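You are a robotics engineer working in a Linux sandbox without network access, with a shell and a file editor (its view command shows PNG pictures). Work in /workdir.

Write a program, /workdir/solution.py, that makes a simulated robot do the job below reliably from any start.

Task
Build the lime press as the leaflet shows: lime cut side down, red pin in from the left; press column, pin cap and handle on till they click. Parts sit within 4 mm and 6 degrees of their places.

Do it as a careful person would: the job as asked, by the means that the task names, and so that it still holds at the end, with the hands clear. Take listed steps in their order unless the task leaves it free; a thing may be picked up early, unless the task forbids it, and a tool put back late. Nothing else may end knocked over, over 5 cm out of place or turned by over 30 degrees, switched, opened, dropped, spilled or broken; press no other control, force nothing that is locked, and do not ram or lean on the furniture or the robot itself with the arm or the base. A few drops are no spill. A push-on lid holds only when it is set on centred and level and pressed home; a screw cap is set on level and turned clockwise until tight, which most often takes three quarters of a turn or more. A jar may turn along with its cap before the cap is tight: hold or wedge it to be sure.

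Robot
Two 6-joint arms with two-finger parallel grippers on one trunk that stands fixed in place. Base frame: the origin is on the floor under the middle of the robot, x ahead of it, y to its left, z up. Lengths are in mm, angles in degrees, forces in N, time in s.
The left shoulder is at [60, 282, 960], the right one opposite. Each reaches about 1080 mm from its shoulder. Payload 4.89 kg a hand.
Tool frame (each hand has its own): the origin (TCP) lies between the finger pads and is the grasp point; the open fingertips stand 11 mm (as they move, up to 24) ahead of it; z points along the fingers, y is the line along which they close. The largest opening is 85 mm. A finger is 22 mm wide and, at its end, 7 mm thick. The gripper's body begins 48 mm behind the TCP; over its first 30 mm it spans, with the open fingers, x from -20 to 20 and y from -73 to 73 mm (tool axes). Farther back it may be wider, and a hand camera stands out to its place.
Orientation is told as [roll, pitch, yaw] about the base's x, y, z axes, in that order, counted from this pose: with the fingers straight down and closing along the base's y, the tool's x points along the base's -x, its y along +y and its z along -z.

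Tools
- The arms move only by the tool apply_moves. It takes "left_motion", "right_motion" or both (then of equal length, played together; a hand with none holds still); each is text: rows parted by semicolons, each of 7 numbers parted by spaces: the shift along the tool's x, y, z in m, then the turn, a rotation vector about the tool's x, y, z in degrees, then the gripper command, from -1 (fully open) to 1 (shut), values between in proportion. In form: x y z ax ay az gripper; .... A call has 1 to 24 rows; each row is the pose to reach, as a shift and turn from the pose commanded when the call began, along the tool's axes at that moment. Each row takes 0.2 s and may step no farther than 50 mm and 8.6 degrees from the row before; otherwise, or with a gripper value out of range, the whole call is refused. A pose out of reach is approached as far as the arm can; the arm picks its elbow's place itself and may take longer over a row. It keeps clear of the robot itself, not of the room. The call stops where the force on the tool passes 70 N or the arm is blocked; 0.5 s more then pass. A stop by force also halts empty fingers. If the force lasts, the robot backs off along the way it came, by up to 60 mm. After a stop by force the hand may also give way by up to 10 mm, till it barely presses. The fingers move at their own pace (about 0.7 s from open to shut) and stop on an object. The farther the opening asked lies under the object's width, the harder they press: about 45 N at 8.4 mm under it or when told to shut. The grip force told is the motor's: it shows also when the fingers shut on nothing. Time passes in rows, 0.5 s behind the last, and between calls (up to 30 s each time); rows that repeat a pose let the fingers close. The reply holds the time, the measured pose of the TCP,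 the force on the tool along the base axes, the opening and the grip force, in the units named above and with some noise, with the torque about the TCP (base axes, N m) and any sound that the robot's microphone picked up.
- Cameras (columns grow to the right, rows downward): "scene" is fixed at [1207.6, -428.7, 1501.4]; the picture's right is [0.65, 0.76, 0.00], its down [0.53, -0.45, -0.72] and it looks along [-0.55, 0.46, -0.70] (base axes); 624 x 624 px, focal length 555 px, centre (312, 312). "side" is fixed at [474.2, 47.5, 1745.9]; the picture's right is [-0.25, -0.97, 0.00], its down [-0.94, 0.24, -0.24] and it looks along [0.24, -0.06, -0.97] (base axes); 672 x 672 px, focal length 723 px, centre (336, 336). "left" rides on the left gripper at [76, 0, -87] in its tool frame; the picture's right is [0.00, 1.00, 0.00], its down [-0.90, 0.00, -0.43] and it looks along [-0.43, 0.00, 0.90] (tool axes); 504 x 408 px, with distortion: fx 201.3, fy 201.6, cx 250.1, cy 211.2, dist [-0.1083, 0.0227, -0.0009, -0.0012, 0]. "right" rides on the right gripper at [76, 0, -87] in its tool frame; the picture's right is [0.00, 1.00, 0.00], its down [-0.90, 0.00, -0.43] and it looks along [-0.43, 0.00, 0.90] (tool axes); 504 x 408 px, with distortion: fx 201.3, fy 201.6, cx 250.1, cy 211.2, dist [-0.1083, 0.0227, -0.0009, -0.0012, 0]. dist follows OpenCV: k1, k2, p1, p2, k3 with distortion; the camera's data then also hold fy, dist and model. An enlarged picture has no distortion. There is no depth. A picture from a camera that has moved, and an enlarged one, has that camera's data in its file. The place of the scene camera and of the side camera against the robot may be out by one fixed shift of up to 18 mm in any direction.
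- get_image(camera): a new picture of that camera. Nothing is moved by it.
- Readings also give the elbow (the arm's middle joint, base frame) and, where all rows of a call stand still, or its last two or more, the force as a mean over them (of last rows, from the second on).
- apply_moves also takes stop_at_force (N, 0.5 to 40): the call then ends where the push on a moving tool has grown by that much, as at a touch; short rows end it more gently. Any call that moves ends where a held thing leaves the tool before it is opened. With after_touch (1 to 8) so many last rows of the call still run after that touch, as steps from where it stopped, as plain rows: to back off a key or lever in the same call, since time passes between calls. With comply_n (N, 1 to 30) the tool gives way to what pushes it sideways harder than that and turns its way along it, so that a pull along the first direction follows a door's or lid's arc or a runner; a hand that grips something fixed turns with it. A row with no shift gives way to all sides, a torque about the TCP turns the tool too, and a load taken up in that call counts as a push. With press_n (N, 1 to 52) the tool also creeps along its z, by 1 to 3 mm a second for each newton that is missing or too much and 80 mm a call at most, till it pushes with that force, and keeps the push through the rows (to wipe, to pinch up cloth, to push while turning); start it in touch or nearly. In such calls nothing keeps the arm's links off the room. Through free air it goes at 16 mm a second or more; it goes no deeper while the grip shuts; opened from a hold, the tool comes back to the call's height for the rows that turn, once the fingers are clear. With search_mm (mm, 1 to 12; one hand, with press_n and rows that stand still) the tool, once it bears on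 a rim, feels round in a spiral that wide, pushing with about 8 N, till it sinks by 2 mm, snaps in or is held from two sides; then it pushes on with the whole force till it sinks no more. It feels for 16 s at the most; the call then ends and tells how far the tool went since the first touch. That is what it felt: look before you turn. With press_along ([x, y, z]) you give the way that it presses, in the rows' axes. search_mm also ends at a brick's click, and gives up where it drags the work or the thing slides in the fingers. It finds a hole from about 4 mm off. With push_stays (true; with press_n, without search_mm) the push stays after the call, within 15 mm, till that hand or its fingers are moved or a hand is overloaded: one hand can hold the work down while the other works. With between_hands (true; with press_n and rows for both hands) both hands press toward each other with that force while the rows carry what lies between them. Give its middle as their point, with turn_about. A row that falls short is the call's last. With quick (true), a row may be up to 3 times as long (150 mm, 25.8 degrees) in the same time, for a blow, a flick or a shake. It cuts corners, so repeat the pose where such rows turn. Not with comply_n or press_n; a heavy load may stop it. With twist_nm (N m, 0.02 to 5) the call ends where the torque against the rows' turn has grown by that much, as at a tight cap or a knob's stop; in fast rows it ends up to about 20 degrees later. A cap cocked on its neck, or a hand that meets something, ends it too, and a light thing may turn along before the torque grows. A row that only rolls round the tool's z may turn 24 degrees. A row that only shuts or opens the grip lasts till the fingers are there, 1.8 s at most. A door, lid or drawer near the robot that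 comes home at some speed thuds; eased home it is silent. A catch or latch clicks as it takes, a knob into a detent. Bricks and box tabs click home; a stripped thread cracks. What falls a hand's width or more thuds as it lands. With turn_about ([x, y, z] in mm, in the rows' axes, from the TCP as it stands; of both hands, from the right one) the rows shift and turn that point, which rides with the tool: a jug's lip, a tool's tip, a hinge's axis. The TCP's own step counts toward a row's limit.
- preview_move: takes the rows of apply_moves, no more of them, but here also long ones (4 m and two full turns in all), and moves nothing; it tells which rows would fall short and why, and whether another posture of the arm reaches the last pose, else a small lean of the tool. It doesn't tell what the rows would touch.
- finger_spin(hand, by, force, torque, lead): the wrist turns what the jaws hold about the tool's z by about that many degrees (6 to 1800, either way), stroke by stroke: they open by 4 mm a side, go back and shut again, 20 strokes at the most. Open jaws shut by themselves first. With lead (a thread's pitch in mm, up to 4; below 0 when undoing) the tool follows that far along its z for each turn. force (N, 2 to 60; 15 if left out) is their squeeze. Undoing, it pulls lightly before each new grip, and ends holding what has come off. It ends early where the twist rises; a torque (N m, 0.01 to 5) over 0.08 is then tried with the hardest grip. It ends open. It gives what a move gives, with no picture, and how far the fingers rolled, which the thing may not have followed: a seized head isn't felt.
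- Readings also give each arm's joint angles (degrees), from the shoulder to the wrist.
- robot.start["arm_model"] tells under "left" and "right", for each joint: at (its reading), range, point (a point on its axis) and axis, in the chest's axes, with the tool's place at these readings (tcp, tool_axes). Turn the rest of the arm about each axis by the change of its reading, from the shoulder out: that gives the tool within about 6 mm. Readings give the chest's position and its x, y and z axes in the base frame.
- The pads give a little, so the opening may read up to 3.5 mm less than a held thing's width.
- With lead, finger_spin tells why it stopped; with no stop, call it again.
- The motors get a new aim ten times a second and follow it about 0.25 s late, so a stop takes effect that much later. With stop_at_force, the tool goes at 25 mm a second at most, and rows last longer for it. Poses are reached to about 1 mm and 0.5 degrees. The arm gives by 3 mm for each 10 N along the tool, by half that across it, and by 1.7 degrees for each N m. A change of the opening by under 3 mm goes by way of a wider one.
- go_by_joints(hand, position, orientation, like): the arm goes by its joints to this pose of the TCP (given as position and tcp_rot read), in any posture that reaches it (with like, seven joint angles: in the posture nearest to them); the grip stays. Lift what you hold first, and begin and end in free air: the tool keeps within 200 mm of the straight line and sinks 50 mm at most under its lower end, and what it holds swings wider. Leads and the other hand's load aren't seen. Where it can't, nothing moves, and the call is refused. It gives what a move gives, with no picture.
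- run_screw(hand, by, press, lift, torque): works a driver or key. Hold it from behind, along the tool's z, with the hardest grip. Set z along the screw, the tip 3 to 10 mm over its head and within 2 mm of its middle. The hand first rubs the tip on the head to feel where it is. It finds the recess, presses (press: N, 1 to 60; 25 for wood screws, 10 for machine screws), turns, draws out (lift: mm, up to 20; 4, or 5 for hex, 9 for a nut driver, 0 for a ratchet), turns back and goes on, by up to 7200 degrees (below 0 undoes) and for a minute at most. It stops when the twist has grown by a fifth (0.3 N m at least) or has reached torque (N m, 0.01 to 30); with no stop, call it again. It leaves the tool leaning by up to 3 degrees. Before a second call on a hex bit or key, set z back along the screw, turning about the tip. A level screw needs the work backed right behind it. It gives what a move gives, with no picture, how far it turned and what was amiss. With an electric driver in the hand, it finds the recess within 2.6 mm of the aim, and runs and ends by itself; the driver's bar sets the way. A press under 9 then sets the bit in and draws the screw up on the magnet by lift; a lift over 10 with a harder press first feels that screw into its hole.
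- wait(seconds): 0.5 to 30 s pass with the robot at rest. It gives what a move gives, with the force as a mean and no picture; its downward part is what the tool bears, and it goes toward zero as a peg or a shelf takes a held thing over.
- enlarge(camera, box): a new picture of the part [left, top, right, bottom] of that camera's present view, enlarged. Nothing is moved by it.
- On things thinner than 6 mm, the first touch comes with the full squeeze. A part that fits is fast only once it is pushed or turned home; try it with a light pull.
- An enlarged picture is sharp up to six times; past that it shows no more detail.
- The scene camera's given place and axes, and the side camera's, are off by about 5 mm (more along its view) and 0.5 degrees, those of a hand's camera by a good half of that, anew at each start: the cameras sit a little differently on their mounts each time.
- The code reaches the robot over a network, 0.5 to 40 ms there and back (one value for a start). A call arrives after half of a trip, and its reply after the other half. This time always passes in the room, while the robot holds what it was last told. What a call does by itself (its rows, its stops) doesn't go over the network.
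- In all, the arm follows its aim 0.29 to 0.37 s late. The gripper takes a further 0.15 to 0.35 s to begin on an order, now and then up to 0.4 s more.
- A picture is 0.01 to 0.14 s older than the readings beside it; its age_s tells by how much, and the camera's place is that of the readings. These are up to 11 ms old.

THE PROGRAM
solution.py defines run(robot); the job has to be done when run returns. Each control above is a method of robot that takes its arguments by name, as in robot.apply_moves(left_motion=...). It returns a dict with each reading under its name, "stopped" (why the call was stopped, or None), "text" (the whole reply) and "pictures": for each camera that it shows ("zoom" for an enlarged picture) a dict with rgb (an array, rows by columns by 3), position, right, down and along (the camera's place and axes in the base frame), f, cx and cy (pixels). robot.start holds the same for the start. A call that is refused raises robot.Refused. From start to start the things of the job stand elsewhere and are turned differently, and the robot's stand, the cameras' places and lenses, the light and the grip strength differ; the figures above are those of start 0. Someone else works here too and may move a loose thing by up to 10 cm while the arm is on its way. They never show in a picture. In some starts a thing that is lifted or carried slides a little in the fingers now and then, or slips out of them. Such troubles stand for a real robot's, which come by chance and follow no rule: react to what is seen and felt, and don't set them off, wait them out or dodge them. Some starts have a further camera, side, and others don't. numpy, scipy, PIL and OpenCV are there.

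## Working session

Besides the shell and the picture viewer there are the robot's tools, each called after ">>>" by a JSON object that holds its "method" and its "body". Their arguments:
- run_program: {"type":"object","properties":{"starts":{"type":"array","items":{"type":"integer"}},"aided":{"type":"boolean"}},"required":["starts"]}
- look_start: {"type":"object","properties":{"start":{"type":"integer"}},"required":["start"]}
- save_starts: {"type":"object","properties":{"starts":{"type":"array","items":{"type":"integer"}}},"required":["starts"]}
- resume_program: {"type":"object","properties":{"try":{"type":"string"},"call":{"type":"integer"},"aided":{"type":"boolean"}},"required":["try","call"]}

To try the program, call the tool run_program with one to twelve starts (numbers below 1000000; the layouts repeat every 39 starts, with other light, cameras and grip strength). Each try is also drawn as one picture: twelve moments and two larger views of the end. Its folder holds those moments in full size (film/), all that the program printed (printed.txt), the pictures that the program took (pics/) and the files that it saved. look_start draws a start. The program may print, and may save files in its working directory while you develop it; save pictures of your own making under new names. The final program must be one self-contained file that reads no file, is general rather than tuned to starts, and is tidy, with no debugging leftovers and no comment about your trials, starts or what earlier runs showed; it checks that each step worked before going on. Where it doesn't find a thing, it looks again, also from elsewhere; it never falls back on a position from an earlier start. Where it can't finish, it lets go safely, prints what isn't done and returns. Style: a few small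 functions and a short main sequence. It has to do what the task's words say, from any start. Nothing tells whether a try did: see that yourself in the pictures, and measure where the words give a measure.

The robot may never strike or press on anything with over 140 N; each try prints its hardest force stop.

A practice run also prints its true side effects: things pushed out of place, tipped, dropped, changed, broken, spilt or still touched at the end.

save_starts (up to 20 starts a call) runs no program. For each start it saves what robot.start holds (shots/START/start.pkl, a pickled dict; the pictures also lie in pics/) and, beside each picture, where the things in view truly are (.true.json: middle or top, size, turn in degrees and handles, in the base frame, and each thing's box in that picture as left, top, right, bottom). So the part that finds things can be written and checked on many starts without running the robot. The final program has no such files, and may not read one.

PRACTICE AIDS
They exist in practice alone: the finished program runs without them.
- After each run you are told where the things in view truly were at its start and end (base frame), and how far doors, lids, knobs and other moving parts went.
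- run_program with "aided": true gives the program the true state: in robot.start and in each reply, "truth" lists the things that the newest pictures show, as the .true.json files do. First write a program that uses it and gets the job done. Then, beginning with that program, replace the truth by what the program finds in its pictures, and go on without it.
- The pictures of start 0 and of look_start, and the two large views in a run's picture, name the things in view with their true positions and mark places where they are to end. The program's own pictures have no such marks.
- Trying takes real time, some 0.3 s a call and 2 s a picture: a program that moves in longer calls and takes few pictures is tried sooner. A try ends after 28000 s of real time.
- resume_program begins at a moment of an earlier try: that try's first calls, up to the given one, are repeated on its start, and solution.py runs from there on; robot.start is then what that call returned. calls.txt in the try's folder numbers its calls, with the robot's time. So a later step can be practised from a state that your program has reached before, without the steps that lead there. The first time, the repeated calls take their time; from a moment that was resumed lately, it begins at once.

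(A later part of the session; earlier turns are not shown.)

>>> {"method": "run_program", "body": {"starts": [38,0,32,21], "aided": true}}

```text
start 38: the program ran to its end; ended at 583 s after 371 calls; force stops 0; side effects: lp handle is still touched; picture: runs/028_start38/film.png
truly, at the start (base frame, mm): press base middle [657.0, 21.0, 749.0], turned -95.0 degrees; juice beaker middle [668.0, -355.0, 766.0], turned -107.0 degrees; ring bracket middle [564.0, 250.0, 762.0], turned -90.0 degrees; press funnel middle [507.0, -16.0, 756.0], turned 114.0 degrees; press strainer middle [582.0, -332.0, 748.0], turned -105.0 degrees; key lime half middle [461.0, -136.0, 751.0], turned 76.0 degrees; press lever middle [651.0, -125.0, 759.0], turned -90.0 degrees; pivot pin middle [552.0, 161.0, 756.0], turned 90.0 degrees; press column middle [708.0, 338.0, 812.0], turned -83.0 degrees; pin cap middle [524.0, -135.0, 756.0], turned 92.0 degrees; lever handle middle [552.0, -185.0, 757.0], turned -90.0 degrees; left press parts tray middle [612.0, 210.0, 754.0], turned -90.0 degrees; right press parts tray middle [612.0, -180.0, 748.0], turned -90.0 degrees
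truly, at the end (base frame, mm): press base middle [657.0, 21.0, 749.0], turned -95.0 degrees; juice beaker middle [637.0, 22.0, 778.0], turned -82.0 degrees; ring bracket middle [669.0, 20.0, 838.0], turned -96.0 degrees; press funnel middle [639.0, 23.0, 826.0], turned 108.0 degrees; press strainer middle [639.0, 23.0, 843.0], turned -60.0 degrees; key lime half middle [638.0, 23.0, 857.0], turned 100.0 degrees; press lever middle [655.0, 21.0, 873.0], turned -96.0 degrees; pivot pin middle [712.0, 17.0, 878.0], turned -7.0 degrees; press column middle [712.0, 15.0, 818.0], turned -96.0 degrees; pin cap middle [709.0, -8.0, 878.0], turned -7.0 degrees; lever handle middle [359.0, -286.0, 1082.0], turned -90.0 degrees; left press parts tray middle [613.0, 210.0, 754.0], turned -90.0 degrees; right press parts tray middle [612.0, -180.0, 748.0], turned -90.0 degrees
add part: the cap did not go home
add part: the lever was not where it had been
add part: no way for the right hand
Stopped: no way for the right hand. Not done:
handle
clock 583 cpu 111

start 0: the program ran to its end; ended at 715 s after 446 calls; force stops 0; side effects: none; picture: runs/028_start0/film.png
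truly, at the start (base frame, mm): press base middle [803.0, 11.0, 749.0], turned -101.0 degrees; juice beaker middle [814.0, -309.0, 766.0], turned -137.0 degrees; ring bracket middle [732.0, 260.0, 762.0], turned 98.0 degrees; press funnel middle [952.0, 211.0, 756.0], turned -95.0 degrees; press strainer middle [706.0, -361.0, 748.0], turned -83.0 degrees; key lime half middle [635.0, -40.0, 751.0], turned -61.0 degrees; press lever middle [801.0, -125.0, 759.0], turned -90.0 degrees; pivot pin middle [702.0, 161.0, 756.0], turned 90.0 degrees; press column middle [638.0, 41.0, 812.0], turned 52.0 degrees; pin cap middle [674.0, -135.0, 756.0], turned 92.0 degrees; lever handle middle [702.0, -185.0, 757.0], turned -90.0 degrees; left press parts tray middle [762.0, 210.0, 754.0], turned -90.0 degrees; right press parts tray middle [762.0, -180.0, 748.0], turned -90.0 degrees
truly, at the end (base frame, mm): press base middle [803.0, 11.0, 749.0], turned -101.0 degrees; juice beaker middle [783.0, 15.0, 778.0], turned -148.0 degrees; ring bracket middle [815.0, 9.0, 838.0], turned -102.0 degrees; press funnel middle [784.0, 15.0, 826.0], turned -102.0 degrees; press strainer middle [784.0, 15.0, 843.0], turned -37.0 degrees; key lime half middle [784.0, 14.0, 857.0], turned 76.0 degrees; press lever middle [801.0, 11.0, 873.0], turned -101.0 degrees; pivot pin middle [858.0, 3.0, 878.0], turned -27.0 degrees; press column middle [857.0, 0.0, 818.0], turned 78.0 degrees; pin cap middle [676.0, -127.0, 756.0], turned 0.0 degrees; lever handle middle [704.0, -185.0, 757.0], turned -90.0 degrees
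add part: the lime sits 3.7 mm and 0.0 degrees off its place
add part: the cap did not go home
add part: the cap did not go home
add part: the cap did not go home
add part: the cap did not go home
add part: the cap did not go home
Stopped: too many attempts. Not done:
cap, handle
clock 715 cpu 111

start 32: the program ran to its end; ended at 216 s after 127 calls; force stops 0; side effects: none; picture: runs/028_start32/film.png
truly, at the start (base frame, mm): press base middle [706.0, 10.0, 749.0], turned 93.0 degrees; juice beaker middle [490.0, -341.0, 766.0], turned -9.0 degrees; ring bracket middle [564.0, 250.0, 762.0], turned -90.0 degrees; press funnel middle [760.0, 268.0, 757.0], turned 68.0 degrees; press strainer middle [802.0, -286.0, 748.0], turned 63.0 degrees; key lime half middle [684.0, -349.0, 751.0], turned -62.0 degrees; press lever middle [651.0, -125.0, 759.0], turned -90.0 degrees; pivot pin middle [552.0, 161.0, 756.0], turned 90.0 degrees; press column middle [772.0, 131.0, 812.0], turned 63.0 degrees; pin cap middle [524.0, -135.0, 756.0], turned 92.0 degrees; lever handle middle [552.0, -185.0, 757.0], turned -90.0 degrees; right press parts tray middle [612.0, -180.0, 748.0], turned -90.0 degrees; left press parts tray middle [612.0, 210.0, 754.0], turned -90.0 degrees; lime press leaflet middle [936.0, 54.0, 873.0], turned -89.0 degrees
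truly, at the end (base frame, mm): press base middle [709.0, 28.0, 749.0], turned -104.0 degrees; juice beaker middle [490.0, -341.0, 766.0], turned -9.0 degrees; ring bracket middle [560.0, 254.0, 762.0], turned -88.0 degrees; press funnel middle [758.0, 268.0, 757.0], turned 67.0 degrees; press strainer middle [802.0, -286.0, 748.0], turned 63.0 degrees; key lime half middle [684.0, -349.0, 751.0], turned -62.0 degrees; press lever middle [653.0, -130.0, 759.0], turned -91.0 degrees; pivot pin middle [551.0, 165.0, 756.0], turned 97.0 degrees; press column middle [762.0, 14.0, 818.0], turned -103.0 degrees; pin cap middle [526.0, -137.0, 756.0], turned 0.0 degrees; lever handle middle [553.0, -187.0, 757.0], turned -91.0 degrees; left press parts tray middle [610.0, 216.0, 754.0], turned -88.0 degrees; right press parts tray middle [613.0, -184.0, 748.0], turned -91.0 degrees
add part: no room for the left hand
add part: no room for the left hand
add part: no room for the left hand
add part: no room for the left hand
add part: no room for the left hand
Stopped: too many attempts. Not done:
beaker, bracket, funnel, strainer, lime, lever, pin, cap, handle
clock 216 cpu 75

start 21: the program ran to its end; ended at 586 s after 495 calls; force stops 0; side effects: none; picture: runs/028_start21/film.png
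truly, at the start (base frame, mm): press base middle [753.0, 25.0, 749.0], turned -92.0 degrees; juice beaker middle [877.0, -171.0, 766.0], turned 54.0 degrees; ring bracket middle [664.0, 250.0, 762.0], turned -90.0 degrees; press funnel middle [673.0, 378.0, 756.0], turned 109.0 degrees; press strainer middle [829.0, -307.0, 748.0], turned -89.0 degrees; key lime half middle [607.0, -16.0, 751.0], turned -86.0 degrees; press lever middle [751.0, -125.0, 759.0], turned -90.0 degrees; pivot pin middle [652.0, 161.0, 756.0], turned 90.0 degrees; press column middle [594.0, 81.0, 812.0], turned 41.0 degrees; pin cap middle [624.0, -135.0, 756.0], turned 94.0 degrees; lever handle middle [652.0, -185.0, 757.0], turned -90.0 degrees; right press parts tray middle [712.0, -180.0, 748.0], turned -90.0 degrees; left press parts tray middle [712.0, 210.0, 754.0], turned -90.0 degrees
truly, at the end (base frame, mm): press base middle [753.0, 25.0, 749.0], turned -92.0 degrees; juice beaker middle [733.0, 25.0, 778.0], turned 82.0 degrees; ring bracket middle [852.0, 22.0, 838.0], turned 88.0 degrees; press funnel middle [883.0, 21.0, 826.0], turned 77.0 degrees; press strainer middle [884.0, 22.0, 843.0], turned -31.0 degrees; key lime half middle [877.0, -31.0, 751.0], turned 39.0 degrees; press lever middle [751.0, -125.0, 759.0], turned -90.0 degrees; pivot pin middle [652.0, 161.0, 756.0], turned 90.0 degrees; press column middle [808.0, 23.0, 818.0], turned 88.0 degrees; pin cap middle [624.0, -135.0, 756.0], turned 94.0 degrees; lever handle middle [652.0, -185.0, 757.0], turned -90.0 degrees
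add part: the fingers met something on their way to the beaker
add part: the left hand did not arrive (stopped in row 13 (left hand): the held thing left the tool; the commanded pose is now the measured one)
add part: the lime is nowhere to be seen
add part: the lime is nowhere to be seen
add part: the lime is nowhere to be seen
add part: the lime is nowhere to be seen
Stopped: too many attempts. Not done:
lime, lever, pin, cap, handle
clock 586 cpu 110
```

```bash
cd /workdir && ls && wc -l src/*.py && cat src/a_geom.py src/b_shape.py
```

```text
ba38.pkl
dev.py
e1.py
e2.py
e3.py
e4.py
e5.py
e6.py
e6a.py
e7.py
e8.py
m1.py
m2.py
m3.py
m4.py
m5.py
m6.py
mk.py
mk.sh
mont.py
mounts0.pkl
old
pics
runs
s38.pkl
shots
solution.py
src
start0
t1.py
t2.py
t3.py
t4.py
t5.py
t6.py
t7.py
t8.py
t9.py
ta.py
tr.py
v
x_exp.py
x_lib.py
x_log.py
   64 src/a_geom.py
   95 src/b_shape.py
  184 src/c_fit.py
   92 src/d_parts.py
  176 src/e_arm.py
  112 src/f_find.py
  101 src/g_cell.py
   94 src/h_plan.py
  148 src/i_look.py
  207 src/j_steps.py
 1273 total
"""Builds the lime press: finds the parts with the hand cameras and puts them together in the leaflet's order."""
import functools
import itertools
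import re
from typing import NamedTuple

import cv2
import numpy as np
from scipy.spatial.transform import Rotation

X, Y, Z = np.eye(3)
inv = np.linalg.inv
norm = np.linalg.norm


class Trouble(Exception):
    """A step did not work."""


# ---------------------------------------------------------------- poses (4 x 4, mm)

def unit(v):
    return np.asarray(v, float) / norm(v)


def frame(axes=np.eye(3), origin=(0, 0, 0)):
    pose = np.eye(4)
    pose[:3, :3], pose[:3, 3] = axes, origin
    return pose


def shift(*v):
    return frame(origin=np.ravel(v))


def turn(axis, degrees):
    return frame(Rotation.from_rotvec(np.multiply(axis, degrees), degrees=True).as_matrix())


def nudge(step):
    """The pose for three shifts (mm) and a rotation vector (degrees)."""
    return shift(step[:3]) @ turn(step[3:], 1)


def difference(a, b):
    """The step, in a's axes, for which a @ nudge(step) is b."""
    rel = inv(a) @ b
    return np.r_[rel[:3, 3], Rotation.from_matrix(rel[:3, :3]).as_rotvec(degrees=True)]


def apply(pose, points):
    return np.asarray(points) @ pose[:3, :3].T + pose[:3, 3]


def angle(a, b):
    return np.degrees(np.arctan2(norm(np.cross(a, b)), np.dot(a, b)))


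def heading(v):
    return np.degrees(np.arctan2(v[1], v[0]))


def raised(pose, height):
    return shift(0, 0, height) @ pose

# ---------------------------------------------------------------- shapes

def circle(sides=36):
    a = np.linspace(0, 2 * np.pi, sides, endpoint=False)
    return np.c_[np.cos(a), np.sin(a)]


SQUARE = np.array([(1., -1), (1, 1), (-1, 1), (-1, -1)])
ALONG_X, ALONG_Y = turn(Y, 90), turn(X, -90)


def rounded(half_x, half_y, radius):
    arcs = [np.radians(np.linspace(-90, 0, 7) + 90 * i) for i in range(4)]
    return np.vstack([corner * (half_x - radius, half_y - radius) + radius * np.c_[np.cos(a), np.sin(a)]
                      for corner, a in zip(SQUARE, arcs)])


def loft(outline, profile, place=np.eye(4)):
    """A surface as a grid of points: the outline at each (scale, height) of the profile."""
    return np.array([apply(place, np.c_[outline * s, np.full(len(outline), h)]) for s, h in profile])


def prism(outline, low, high, place=np.eye(4)):
    return loft(np.array(outline, float), [(0, low), (1, low), (1, high), (0, high)], place)


def box(x, y, z):
    return prism(SQUARE * (np.ptp(x) / 2, np.ptp(y) / 2), *z, shift(np.mean(x), np.mean(y), 0))


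def lathe(profile, place=np.eye(4)):
    return loft(circle(), profile, place)


def dome(radius, height, start=0):
    return [(radius * np.cos(a), height * np.sin(a)) for a in np.radians(np.arange(start, 91, 10))]


def scatter(triangle, spacing):
    a, b, c = triangle
    u, v = (g.reshape(-1, 1) for g in np.meshgrid(*[np.arange(0, 1, spacing / norm(p - a)) for p in (b, c)]))
    return (a + u * (b - a) + v * (c - a))[(u + v).ravel() <= 1]


class Shape:
    """Triangles, points along their edges with the normals of the faces to both sides, and a cloud of points."""

    def __init__(self, *grids, spacing=2.0):
        self.grids, triangles, edges = grids, [], []
        for g in grids:
            beside = np.roll(g, -1, 1)
            normal = np.cross(beside[1:] - g[:-1], g[1:] - beside[:-1])
            normal /= norm(normal, axis=2, keepdims=True) + 1e-9
            triangles += [np.stack([g[:-1], beside[:-1], g[1:]], 2), np.stack([beside[:-1], beside[1:], g[1:]], 2)]
            rims = np.concatenate([-normal[:1], normal, -normal[-1:]])
            edges += [np.stack([g, beside, rims[:-1], rims[1:]], 2),
                      np.stack([g[:-1], g[1:], np.roll(normal, 1, 1), normal], 2)]
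        triangles = np.concatenate([t.reshape(-1, 3, 3) for t in triangles])
        area = norm(np.cross(triangles[:, 1] - triangles[:, 0], triangles[:, 2] - triangles[:, 0]), axis=1)
        self.triangles = triangles[area > 1e-4]
        start, end, left, right = np.concatenate([e.reshape(-1, 4, 3) for e in edges]).transpose(1, 0, 2)
        length = norm(end - start, axis=1)
        count = np.where((length > 1e-3) & ((left * right).sum(1) < 0.99999), np.ceil(length / spacing), 0).astype(int)
        edge = np.repeat(np.arange(len(count)), count)
        along = np.concatenate([(np.arange(n) + 0.5) / n for n in count if n])
        self.points = start[edge] + along[:, None] * (end - start)[edge]
        self.tangents = (end - start)[edge] / length[edge, None]
        self.left, self.right = left[edge], right[edge]
        self.sharp = (self.left * self.right).sum(1) < 0.8
        large = self.triangles[area[area > 1e-4] > (3 * spacing) ** 2]
        cloud = np.vstack([self.points] + [scatter(t, 1.5 * spacing) for t in large])
        self.cloud = cloud[np.unique(cloud // (1.5 * spacing), axis=0, return_index=True)[1]]

    def edges(self, eye, screens, most):
        """At most so many points, with tangents, on the creases and outlines that are visible from the eye."""
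        rays = eye - self.points
        a, b = (rays * self.left).sum(1) > 0, (rays * self.right).sum(1) > 0
        drawn = np.flatnonzero((a != b) | (self.sharp & a))
        drawn = drawn[::len(drawn) // most + 1]
        drawn = drawn[~hidden(self.points[drawn], eye, np.concatenate([self.triangles, screens]))]
        return self.points[drawn], self.tangents[drawn]


def hidden(points, eye, triangles):
    """Which points lie behind one of the triangles, as seen from the eye."""
    corners, rays = (triangles - eye).astype(np.float32), (points - eye).astype(np.float32)
    u, v = corners[:, [1, 2, 0]], corners[:, [2, 0, 1]]
    sides = u[..., [1, 2, 0]] * v[..., [2, 0, 1]] - u[..., [2, 0, 1]] * v[..., [1, 2, 0]]
    volume = (corners[:, 0] * sides[:, 0]).sum(1)
    sides = sides[abs(volume) > 1e-3] / volume[abs(volume) > 1e-3, None, None]
    a, b, c = (rays @ sides[:, i].T for i in range(3))
    nearness = np.where((a >= 0) & (b >= 0) & (c >= 0), a + b + c, 0).max(1, initial=0)
    return nearness > 1 + 0.8 / norm(rays, axis=1)
```

```bash
cd /workdir && cat src/c_fit.py src/d_parts.py
```

```text
# ---------------------------------------------------------------- pictures and edge fitting

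class View:
    """An undistorted picture; its camera's given pose is corrected by mounts[camera]."""

    def __init__(self, camera, picture, mounts, screens=np.zeros((0, 3, 3))):
        self.camera, self.mounts, self.screens, self.rgb = camera, mounts, screens, picture["rgb"]
        axes = Rotation.from_matrix(np.c_[picture["right"], picture["down"], picture["along"]])
        self.given = frame(axes.as_matrix(), picture["position"])
        self.f, self.centre = picture["f"], np.array([picture["cx"], picture["cy"]]) - 0.5
        self.fields, self.edges, self.corrected = {}, {}, {}
        self.tone, self.level = (cv2.GaussianBlur(self.rgb.astype(np.float32), (0, 0), blur) for blur in (1, 4))

    @property
    def pose(self):
        mount = tuple(self.mounts[self.camera])
        if mount not in self.corrected:
            self.corrected[mount] = self.given @ nudge(mount)
        return self.corrected[mount]

    def project(self, points):
        local = apply(inv(self.pose), points)
        return self.f * local[..., :2] / np.maximum(local[..., 2:], 1) + self.centre

    def covers(self, pixels, margin=2):
        return ((pixels >= margin) & (pixels < np.array(self.rgb.shape[1::-1]) - 1 - margin)).all(-1)

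    def outline(self, shape, pose, most=1200):
        """The shape's visible edge points (own frame), their pixels and the edges' normals in the picture."""
        back, key = inv(pose), (shape, most)
        if key not in self.edges or (abs(back @ self.edges[key][0] - np.eye(4)) > (0.03, 0.03, 0.03, 2)).any():
            self.edges[key] = pose, shape.edges(apply(back, self.pose[:3, 3]), apply(back, self.screens), most)
        points, tangents = self.edges[key][1]
        pixels = self.project(apply(pose, points))
        along = self.project(apply(pose, points + tangents)) - pixels
        length = norm(along, axis=1)
        keep = self.covers(pixels) & (length > 0.25 * self.scale(pose))
        return points[keep], pixels[keep], (along[:, ::-1] * (1, -1))[keep] / length[keep, None]

    def scale(self, pose):
        """Pixels per mm at that place."""
        return self.f / max(apply(inv(self.pose), pose[:3, 3])[2], 50)

    def edge_field(self, blur):
        """Thin edges as vectors of twice their direction, smeared over so many pixels."""
        if blur not in self.fields:
            dx, dy = (cv2.Sobel(self.tone, -1, *d) / (4 * self.level + 100) for d in ((1, 0), (0, 1)))
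            double = np.dstack([(dx * dx - dy * dy).sum(2), (2 * dx * dy).sum(2)])
            power = norm(double, axis=2)
            half = np.arctan2(double[..., 1], double[..., 0]) / 2
            grid, across = np.dstack(np.indices(power.shape)[::-1]), np.dstack([np.cos(half), np.sin(half)])
            crest = (power >= sample(power, grid + across)) & (power >= sample(power, grid - across))
            thin = double * (crest / (power + EDGE_CONTRAST ** 2))[..., None]
            self.fields[blur] = cv2.GaussianBlur(thin, (0, 0), blur) * blur * 2.5
        return self.fields[blur]

    def coloured(self, colour):
        """Where the picture shows that colour, judged against the wood of the table."""
        if colour not in self.fields:
            logs = np.log(self.tone + 4)
            chroma = logs[..., 1:] - logs[..., :1] - WOOD
            wood = norm(chroma, axis=2) < 0.17
            chroma -= np.median(chroma[wood], 0) if wood.sum() > 5000 else 0
            light = logs[..., 0] - np.median(logs[wood, 0] if wood.sum() > 5000 else logs[..., 0])
            self.fields[colour] = COLOURS[colour](chroma[..., 0], chroma[..., 1], light).astype(np.float32)
        return self.fields[colour]

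    def nearest_edges(self, pixels, normals, reach):
        """How far along each normal the likeliest edge lies (px), and how sure that edge is (0 to 1)."""
        steps = np.arange(-np.ceil(reach) - 2, np.ceil(reach) + 3)
        line = pixels[:, None] + steps[:, None] * normals[:, None]
        aside = 1.5 * (normals[:, ::-1] * (1, -1))[:, None]
        tone = sum(sample(self.tone, line + k * aside) for k in (-1, 0, 1)) / 3
        slope = norm((tone[:, 2:] - tone[:, :-2]) / (sample(self.level, pixels[:, None]) + 25), axis=2)
        before, here, after = slope[:, :-2], slope[:, 1:-1], slope[:, 2:]
        sure = np.where((here > before) & (here >= after), here ** 2 / (here ** 2 + EDGE_CONTRAST ** 2), 0)
        where = steps[2:-2] + 0.5 * (before - after) / np.minimum(before - 2 * here + after, -1e-6)
        best = np.arange(len(pixels)), (sure * np.exp(-(steps[2:-2] / reach) ** 2)).argmax(1)
        return np.where(sure[best] > 0, where[best], 0), sure[best]


def sample(image, pixels):
    grid = pixels.astype(np.float32)
    return cv2.remap(image, grid[..., 0], grid[..., 1], cv2.INTER_LINEAR, borderMode=cv2.BORDER_REPLICATE)


def motion_terms(levers, pulls):
    """How a measure with these gradients changes as its points shift (per mm) and turn (per degree)."""
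    return np.c_[pulls, np.radians(np.cross(levers, pulls))]


def edge_equations(view, shape, pose, reach):
    """Per edge point: its miss (mm), its weight, and the miss's slopes by the pose and by the camera's mount."""
    points, pixels, normals = view.outline(shape, pose)
    if not len(points):
        return np.zeros(0), np.zeros(0), np.zeros((0, 6)), np.zeros((0, 6))
    scale, to_camera = view.scale(pose), inv(view.pose) @ pose
    reach = max(reach * scale, 2.0)
    miss, sure = view.nearest_edges(pixels, normals, reach)
    local = apply(to_camera, points)
    pulls = np.c_[normals, -(normals * local[:, :2]).sum(1) / local[:, 2]] * view.f / local[:, 2:] / scale
    weight = sure / (1 + (miss / (0.4 * reach)) ** 2)
    return miss / scale, weight, motion_terms(points, pulls @ to_camera[:3, :3]), -motion_terms(local, pulls)


def fit_together(shapes, guesses, spreads, views, reaches, cameras=()):
    """The poses that lay the shapes' edges on those in their views; the cameras' mounts are adjusted too.

    A spread tells how far (mm, degrees, own axes) the guess may be off.
    """
    poses, mounts = list(guesses), views[0][0].mounts
    prior = 1 / np.maximum(np.concatenate([*spreads, *[MOUNT_SPREAD] * len(cameras)]), 1e-3) ** 2
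    for reach in reaches:
        off = np.concatenate([-difference(*pair) for pair in zip(poses, guesses)] + [mounts[c] for c in cameras])
        lhs, rhs = np.diag(prior), -prior * off
        for i, shape in enumerate(shapes):
            for view in views[i]:
                miss, weight, by_pose, by_mount = edge_equations(view, shape, poses[i], reach)
                slopes = np.hstack([by_pose * (i == k) for k in range(len(shapes))]
                                   + [by_mount * (view.camera == c) for c in cameras])
                weighted = slopes.T * weight / EDGE_NOISE ** 2
                lhs, rhs = lhs + weighted @ slopes, rhs + weighted @ miss
        steps = np.linalg.solve(lhs, rhs).reshape(-1, 6)
        poses = [pose @ nudge(step) for pose, step in zip(poses, steps)]
        for camera, step in zip(cameras, steps[len(shapes):]):
            mounts[camera] += step
    return poses


def fit(shape, guess, views, spread, reaches=(4, 3, 2, 1.5, 1, 0.7, 0.7)):
    return fit_together([shape], [guess], [spread], [views], reaches)[0]


def edge_scores(shape, pose, views, shifts, grain):
    """For each shift (n x 3, base frame) of the pose, roughly how well the views show the shape's edges there."""
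    total, count = np.zeros(len(shifts)), 20
    for view in views:
        points, _, normals = view.outline(shape, pose, 200)
        if len(points):
            points, (nx, ny) = apply(pose, points), normals.T
            field = view.edge_field(max(1, round(0.7 * grain * view.scale(pose))))
            found = sample(field, view.project(points + shifts[:, None]))
            total += np.minimum(found[..., 0] * (nx * nx - ny * ny) + found[..., 1] * 2 * nx * ny, 1).sum(1)
            count += len(points)
    return total / count


def search(shape, guesses, views, shifts, grain, spread):
    """The best fit near any of the guessed poses under any of the shifts, which lie grain mm apart."""
    scores = np.array([edge_scores(shape, guess, views, shifts, grain) for guess in guesses])
    likeliest = np.argsort(-scores.max(1))[:3]
    fits = [fit(shape, shift(shifts[scores[i].argmax()]) @ guesses[i], views, spread) for i in likeliest]
    return max(fits, key=lambda pose: agreement(shape, pose, views))


def lattice(u, v, reach, grain):
    """Shifts that cover a disc in the plane of u and v."""
    steps = np.arange(-(reach // grain), reach // grain + 1) * grain
    return np.array([a * u + b * v for a in steps for b in steps if np.hypot(a, b) <= reach])


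def agreement(shape, pose, views, reach=1.0):
    """The share of the shape's visible edges that the views show where the pose puts them."""
    weights = np.concatenate([edge_equations(view, shape, pose, reach)[1] for view in views])
    return weights.sum() / max(len(weights), 20)


MOUNT_SPREAD = np.array([2.5, 2.5, 5.0, 0.3, 0.3, 0.3])
EDGE_NOISE = 2.5
EDGE_CONTRAST = 0.12

WOOD = np.array([-0.3, -0.74])
COLOURS = {  # by the logarithms of green over red, of blue over red and of red, each less the wood's
    "wood": lambda g, b, r: (abs(g) < 0.08) & (abs(b) < 0.2),
    "paper": lambda g, b, r: (g > 0.2) | (b > 0.45),
    "beige": lambda g, b, r: (abs(g - 0.145) < 0.075) & (abs(b - 0.31) < 0.14),
    "grey": lambda g, b, r: (abs(g - 0.27) < 0.14) & (b > 0.47) & (r > -1),
    "black": lambda g, b, r: (abs(g - 0.25) < 0.2) & (b > 0.35) & (r < -0.7),
    "green": lambda g, b, r: g > 0.42,
    "yellow": lambda g, b, r: (abs(g) < 0.25) & (b < -0.55),
    "red": lambda g, b, r: 0.4 * b - g > 0.28,
    "brown": lambda g, b, r: abs(0.4 * b - g - 0.2) < 0.12,
}

# ---------------------------------------------------------------- the parts
# Each part's axes are those of the built press: x from the handle to the column, y to the left, z up.

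CHEEK = [(-14.9, -118), (-14.9, -139.6), (-9.9, -144.6), (9.9, -144.6), (14.9, -139.6), (14.9, -118)]
BAR = [(-99.4, 6.3), (-99.4, -6.7), (-7.3, -6.7), (-9.6, 2.8), (-20.7, 2.8), (-20.7, 6.3)]
TRAY = [loft(rounded(130, 100, 12), [(1, 0), (1, 15)]), loft(rounded(124, 94, 7), [(1, 15), (1, 5), (0, 5)])]
SHAPES = {
    "leaflet": Shape(prism([(-96, 0), (0, -265), (96, 0)], -210, 210, ALONG_Y), spacing=8),
    "left tray": Shape(*TRAY, lathe([(29.8, 5), (29.8, 27.5), (26.5, 27.5), (26.5, 5)], shift(68, 42, 0)),
                       loft(SQUARE, [(19, 5), (19, 17), (16, 17), (16, 5)], shift(68, -42, 0)), spacing=4),
    "right tray": Shape(*TRAY, spacing=4),
    "base": Shape(prism(rounded(84.6, 54.6, 13.7), 0.6, 17),
                  loft(SQUARE, [(15.65, 17), (15.65, 14.5)], shift(54.8, 0, 0)),
                  lathe([(26, 17), (26, 14.5)], shift(-20, 0, 0)), spacing=3),
    "column": Shape(box((-14.9, 14.9), (-14.9, 14.9), (0.2, 118)), box((-18.7, 18.7), (-18.7, 18.7), (69.6, 74.9)),
                    prism(CHEEK, 6.5, 14.9, ALONG_Y), prism(CHEEK, -14.9, -6.5, ALONG_Y),
                    box((9.7, 14.9), (-6.5, 6.5), (118, 128.4)), box((-14.9, -9.7), (-6.5, 6.5), (118, 128.4)),
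                    lathe([(4.4, -14.9), (4.4, 14.9)], shift(0, 0, 133) @ ALONG_Y)),
    "beaker": Shape(lathe([(0, 0.3), (24.8, 0.3), (24.4, 51.7), (22.3, 51.7), (22.3, 2.7), (0, 2.7)])),
    "bracket": Shape(loft(SQUARE, [(15.45, 0), (19.3, 0), (19.3, 33.3), (15.45, 33.3), (15.45, 0)]),
                     lathe([(26.2, 0), (31.8, 0), (31.8, 11.1), (26.2, 11.1), (26.2, 0)], shift(-75, 0, 0)),
                     box((-45, -19.3), (-8.7, 8.7), (0, 11.6))),
    "funnel": Shape(lathe([(0, 0), (6, 0), (25.6, 11.7), (25.6, 21.7), (29.45, 21.7), (29.45, 31.6), (26.65, 31.6),
                           (26.65, 24.2), (22, 24.2), (22, 11.5), (3, 1)])),
    "strainer": Shape(lathe([(0, 0.2), (25.4, 0.2), (25.4, 15.9), (22.85, 15.9), (21.85, 14.9), (21.85, 10.4),
                             (0, 10.4)])),
    "lime": Shape(lathe([(0, 0)] + dome(21.1, 24.4))),
    "lever": Shape(lathe([(4.3, -5.8), (10, -5.8), (10, 5.8), (4.3, 5.8), (4.3, -5.8)], ALONG_Y),
                   prism(BAR, -5.8, 5.8, ALONG_Y), lathe(dome(21, 5.1, -90), shift(-75.4, 0, -12.6)),
                   lathe([(0, -123.3), (3.5, -123.3), (5, -121.8), (5, -99.4)], ALONG_X)),
    "pin": Shape(lathe([(0, -41.5), (2.2, -41.5), (4, -39.7), (4, 0), (10.9, 0), (10.9, 13.1), (0, 13.1)], ALONG_Y)),
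    "cap": Shape(lathe([(0, -15.9), (9.9, -15.9), (10.9, -14.9), (10.9, 0), (5.3, 0), (4, -2), (4, -9), (0, -9)],
                       ALONG_Y)),
    "handle": Shape(lathe([(0, -69), (9.9, -69), (11.85, -67.1), (11.85, -1.9), (9.9, 0), (6.4, 0), (5, -2), (5, -20),
                           (0, -20)], ALONG_X)),
}


class Grip(NamedTuple):
    tip: tuple  # where the fingertips go, in the part's axes
    width: float
    yaws: tuple
    leans: range = range(-40, 41, 10)


class Joint(NamedTuple):
    parent: str
    place: tuple  # in the parent's axes
    way: np.ndarray  # that the part goes in
    stroke: float  # from how far off it has to come straight
    clicks: bool = False


GRIPS = {  # a second grip serves where the first cannot
    "column": [Grip((0, 0, 88), 30, (0, 90, 180, 270))],
    "beaker": [Grip((0, 0, 25), 49, (0,))],
    "bracket": [Grip((0, 0, 13.5), 39, (0, 90, 180, 270)), Grip((-75, 0, 2), 64, (-40, -20, 0, 20, 40))],
    "funnel": [Grip((0, 0, 23), 59, (0,), range(-70, 71, 10))],
    "strainer": [Grip((0, 0, 8.5), 51, (0,))],
    "lime": [Grip((0, 0, 6.3), 42, (0,))],
    "lever": [Grip((-42, 0, -5), 12, (0, 180))],
    "pin": [Grip((0, 16.9, -9.4), 22, (-90,), range(28, 29))],
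    "cap": [Grip((0, -17.7, -9.4), 22, (90,), range(28, 29))],
    "handle": [Grip((-35, 0, -6), 24, (0, 180))],
}
SOFT_GAPS = {"lime": 37}
JOINTS = {  # in the leaflet's order
    "column": Joint("base", (55, 0, 6), -Z, 14, clicks=True),
    "beaker": Joint("base", (-20, 0, 12.5), -Z, 8),
    "bracket": Joint("column", (0, 0, 75.3), -Z, 73),
    "funnel": Joint("bracket", (-75, 0, -9.5), -Z, 16),
    "strainer": Joint("funnel", (0, 0, 24.5), -Z, 10),
    "lime": Joint("strainer", (0, 0, 10.4), -Z, 9),
    "lever": Joint("column", (0, 0, 133), -Z, 25),
    "pin": Joint("column", (0, 15, 133), -Y, 45),
    "cap": Joint("column", (0, -15, 133), Y, 15, clicks=True),
    "handle": Joint("lever", (-100, 0, 0), X, 27, clicks=True),
}
ROUND_ABOUT = {"beaker": Z, "funnel": Z, "strainer": Z, "lime": Z, "pin": Y, "cap": Y, "handle": X}


def twins(name):
    """The turns that leave the part as it is."""
    if name in ROUND_ABOUT:
        return [turn(ROUND_ABOUT[name], a) for a in range(0, 360, 15)]
    return [np.eye(4), turn(Z, 180)] if name == "column" else [np.eye(4)]


def leeway(name, mm, degrees):
    """A spread of so many mm and degrees, but for the turn that a round part does not show."""
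    return np.r_[np.ones(3) * mm, degrees * (1 - ROUND_ABOUT.get(name, np.zeros(3)))]
```

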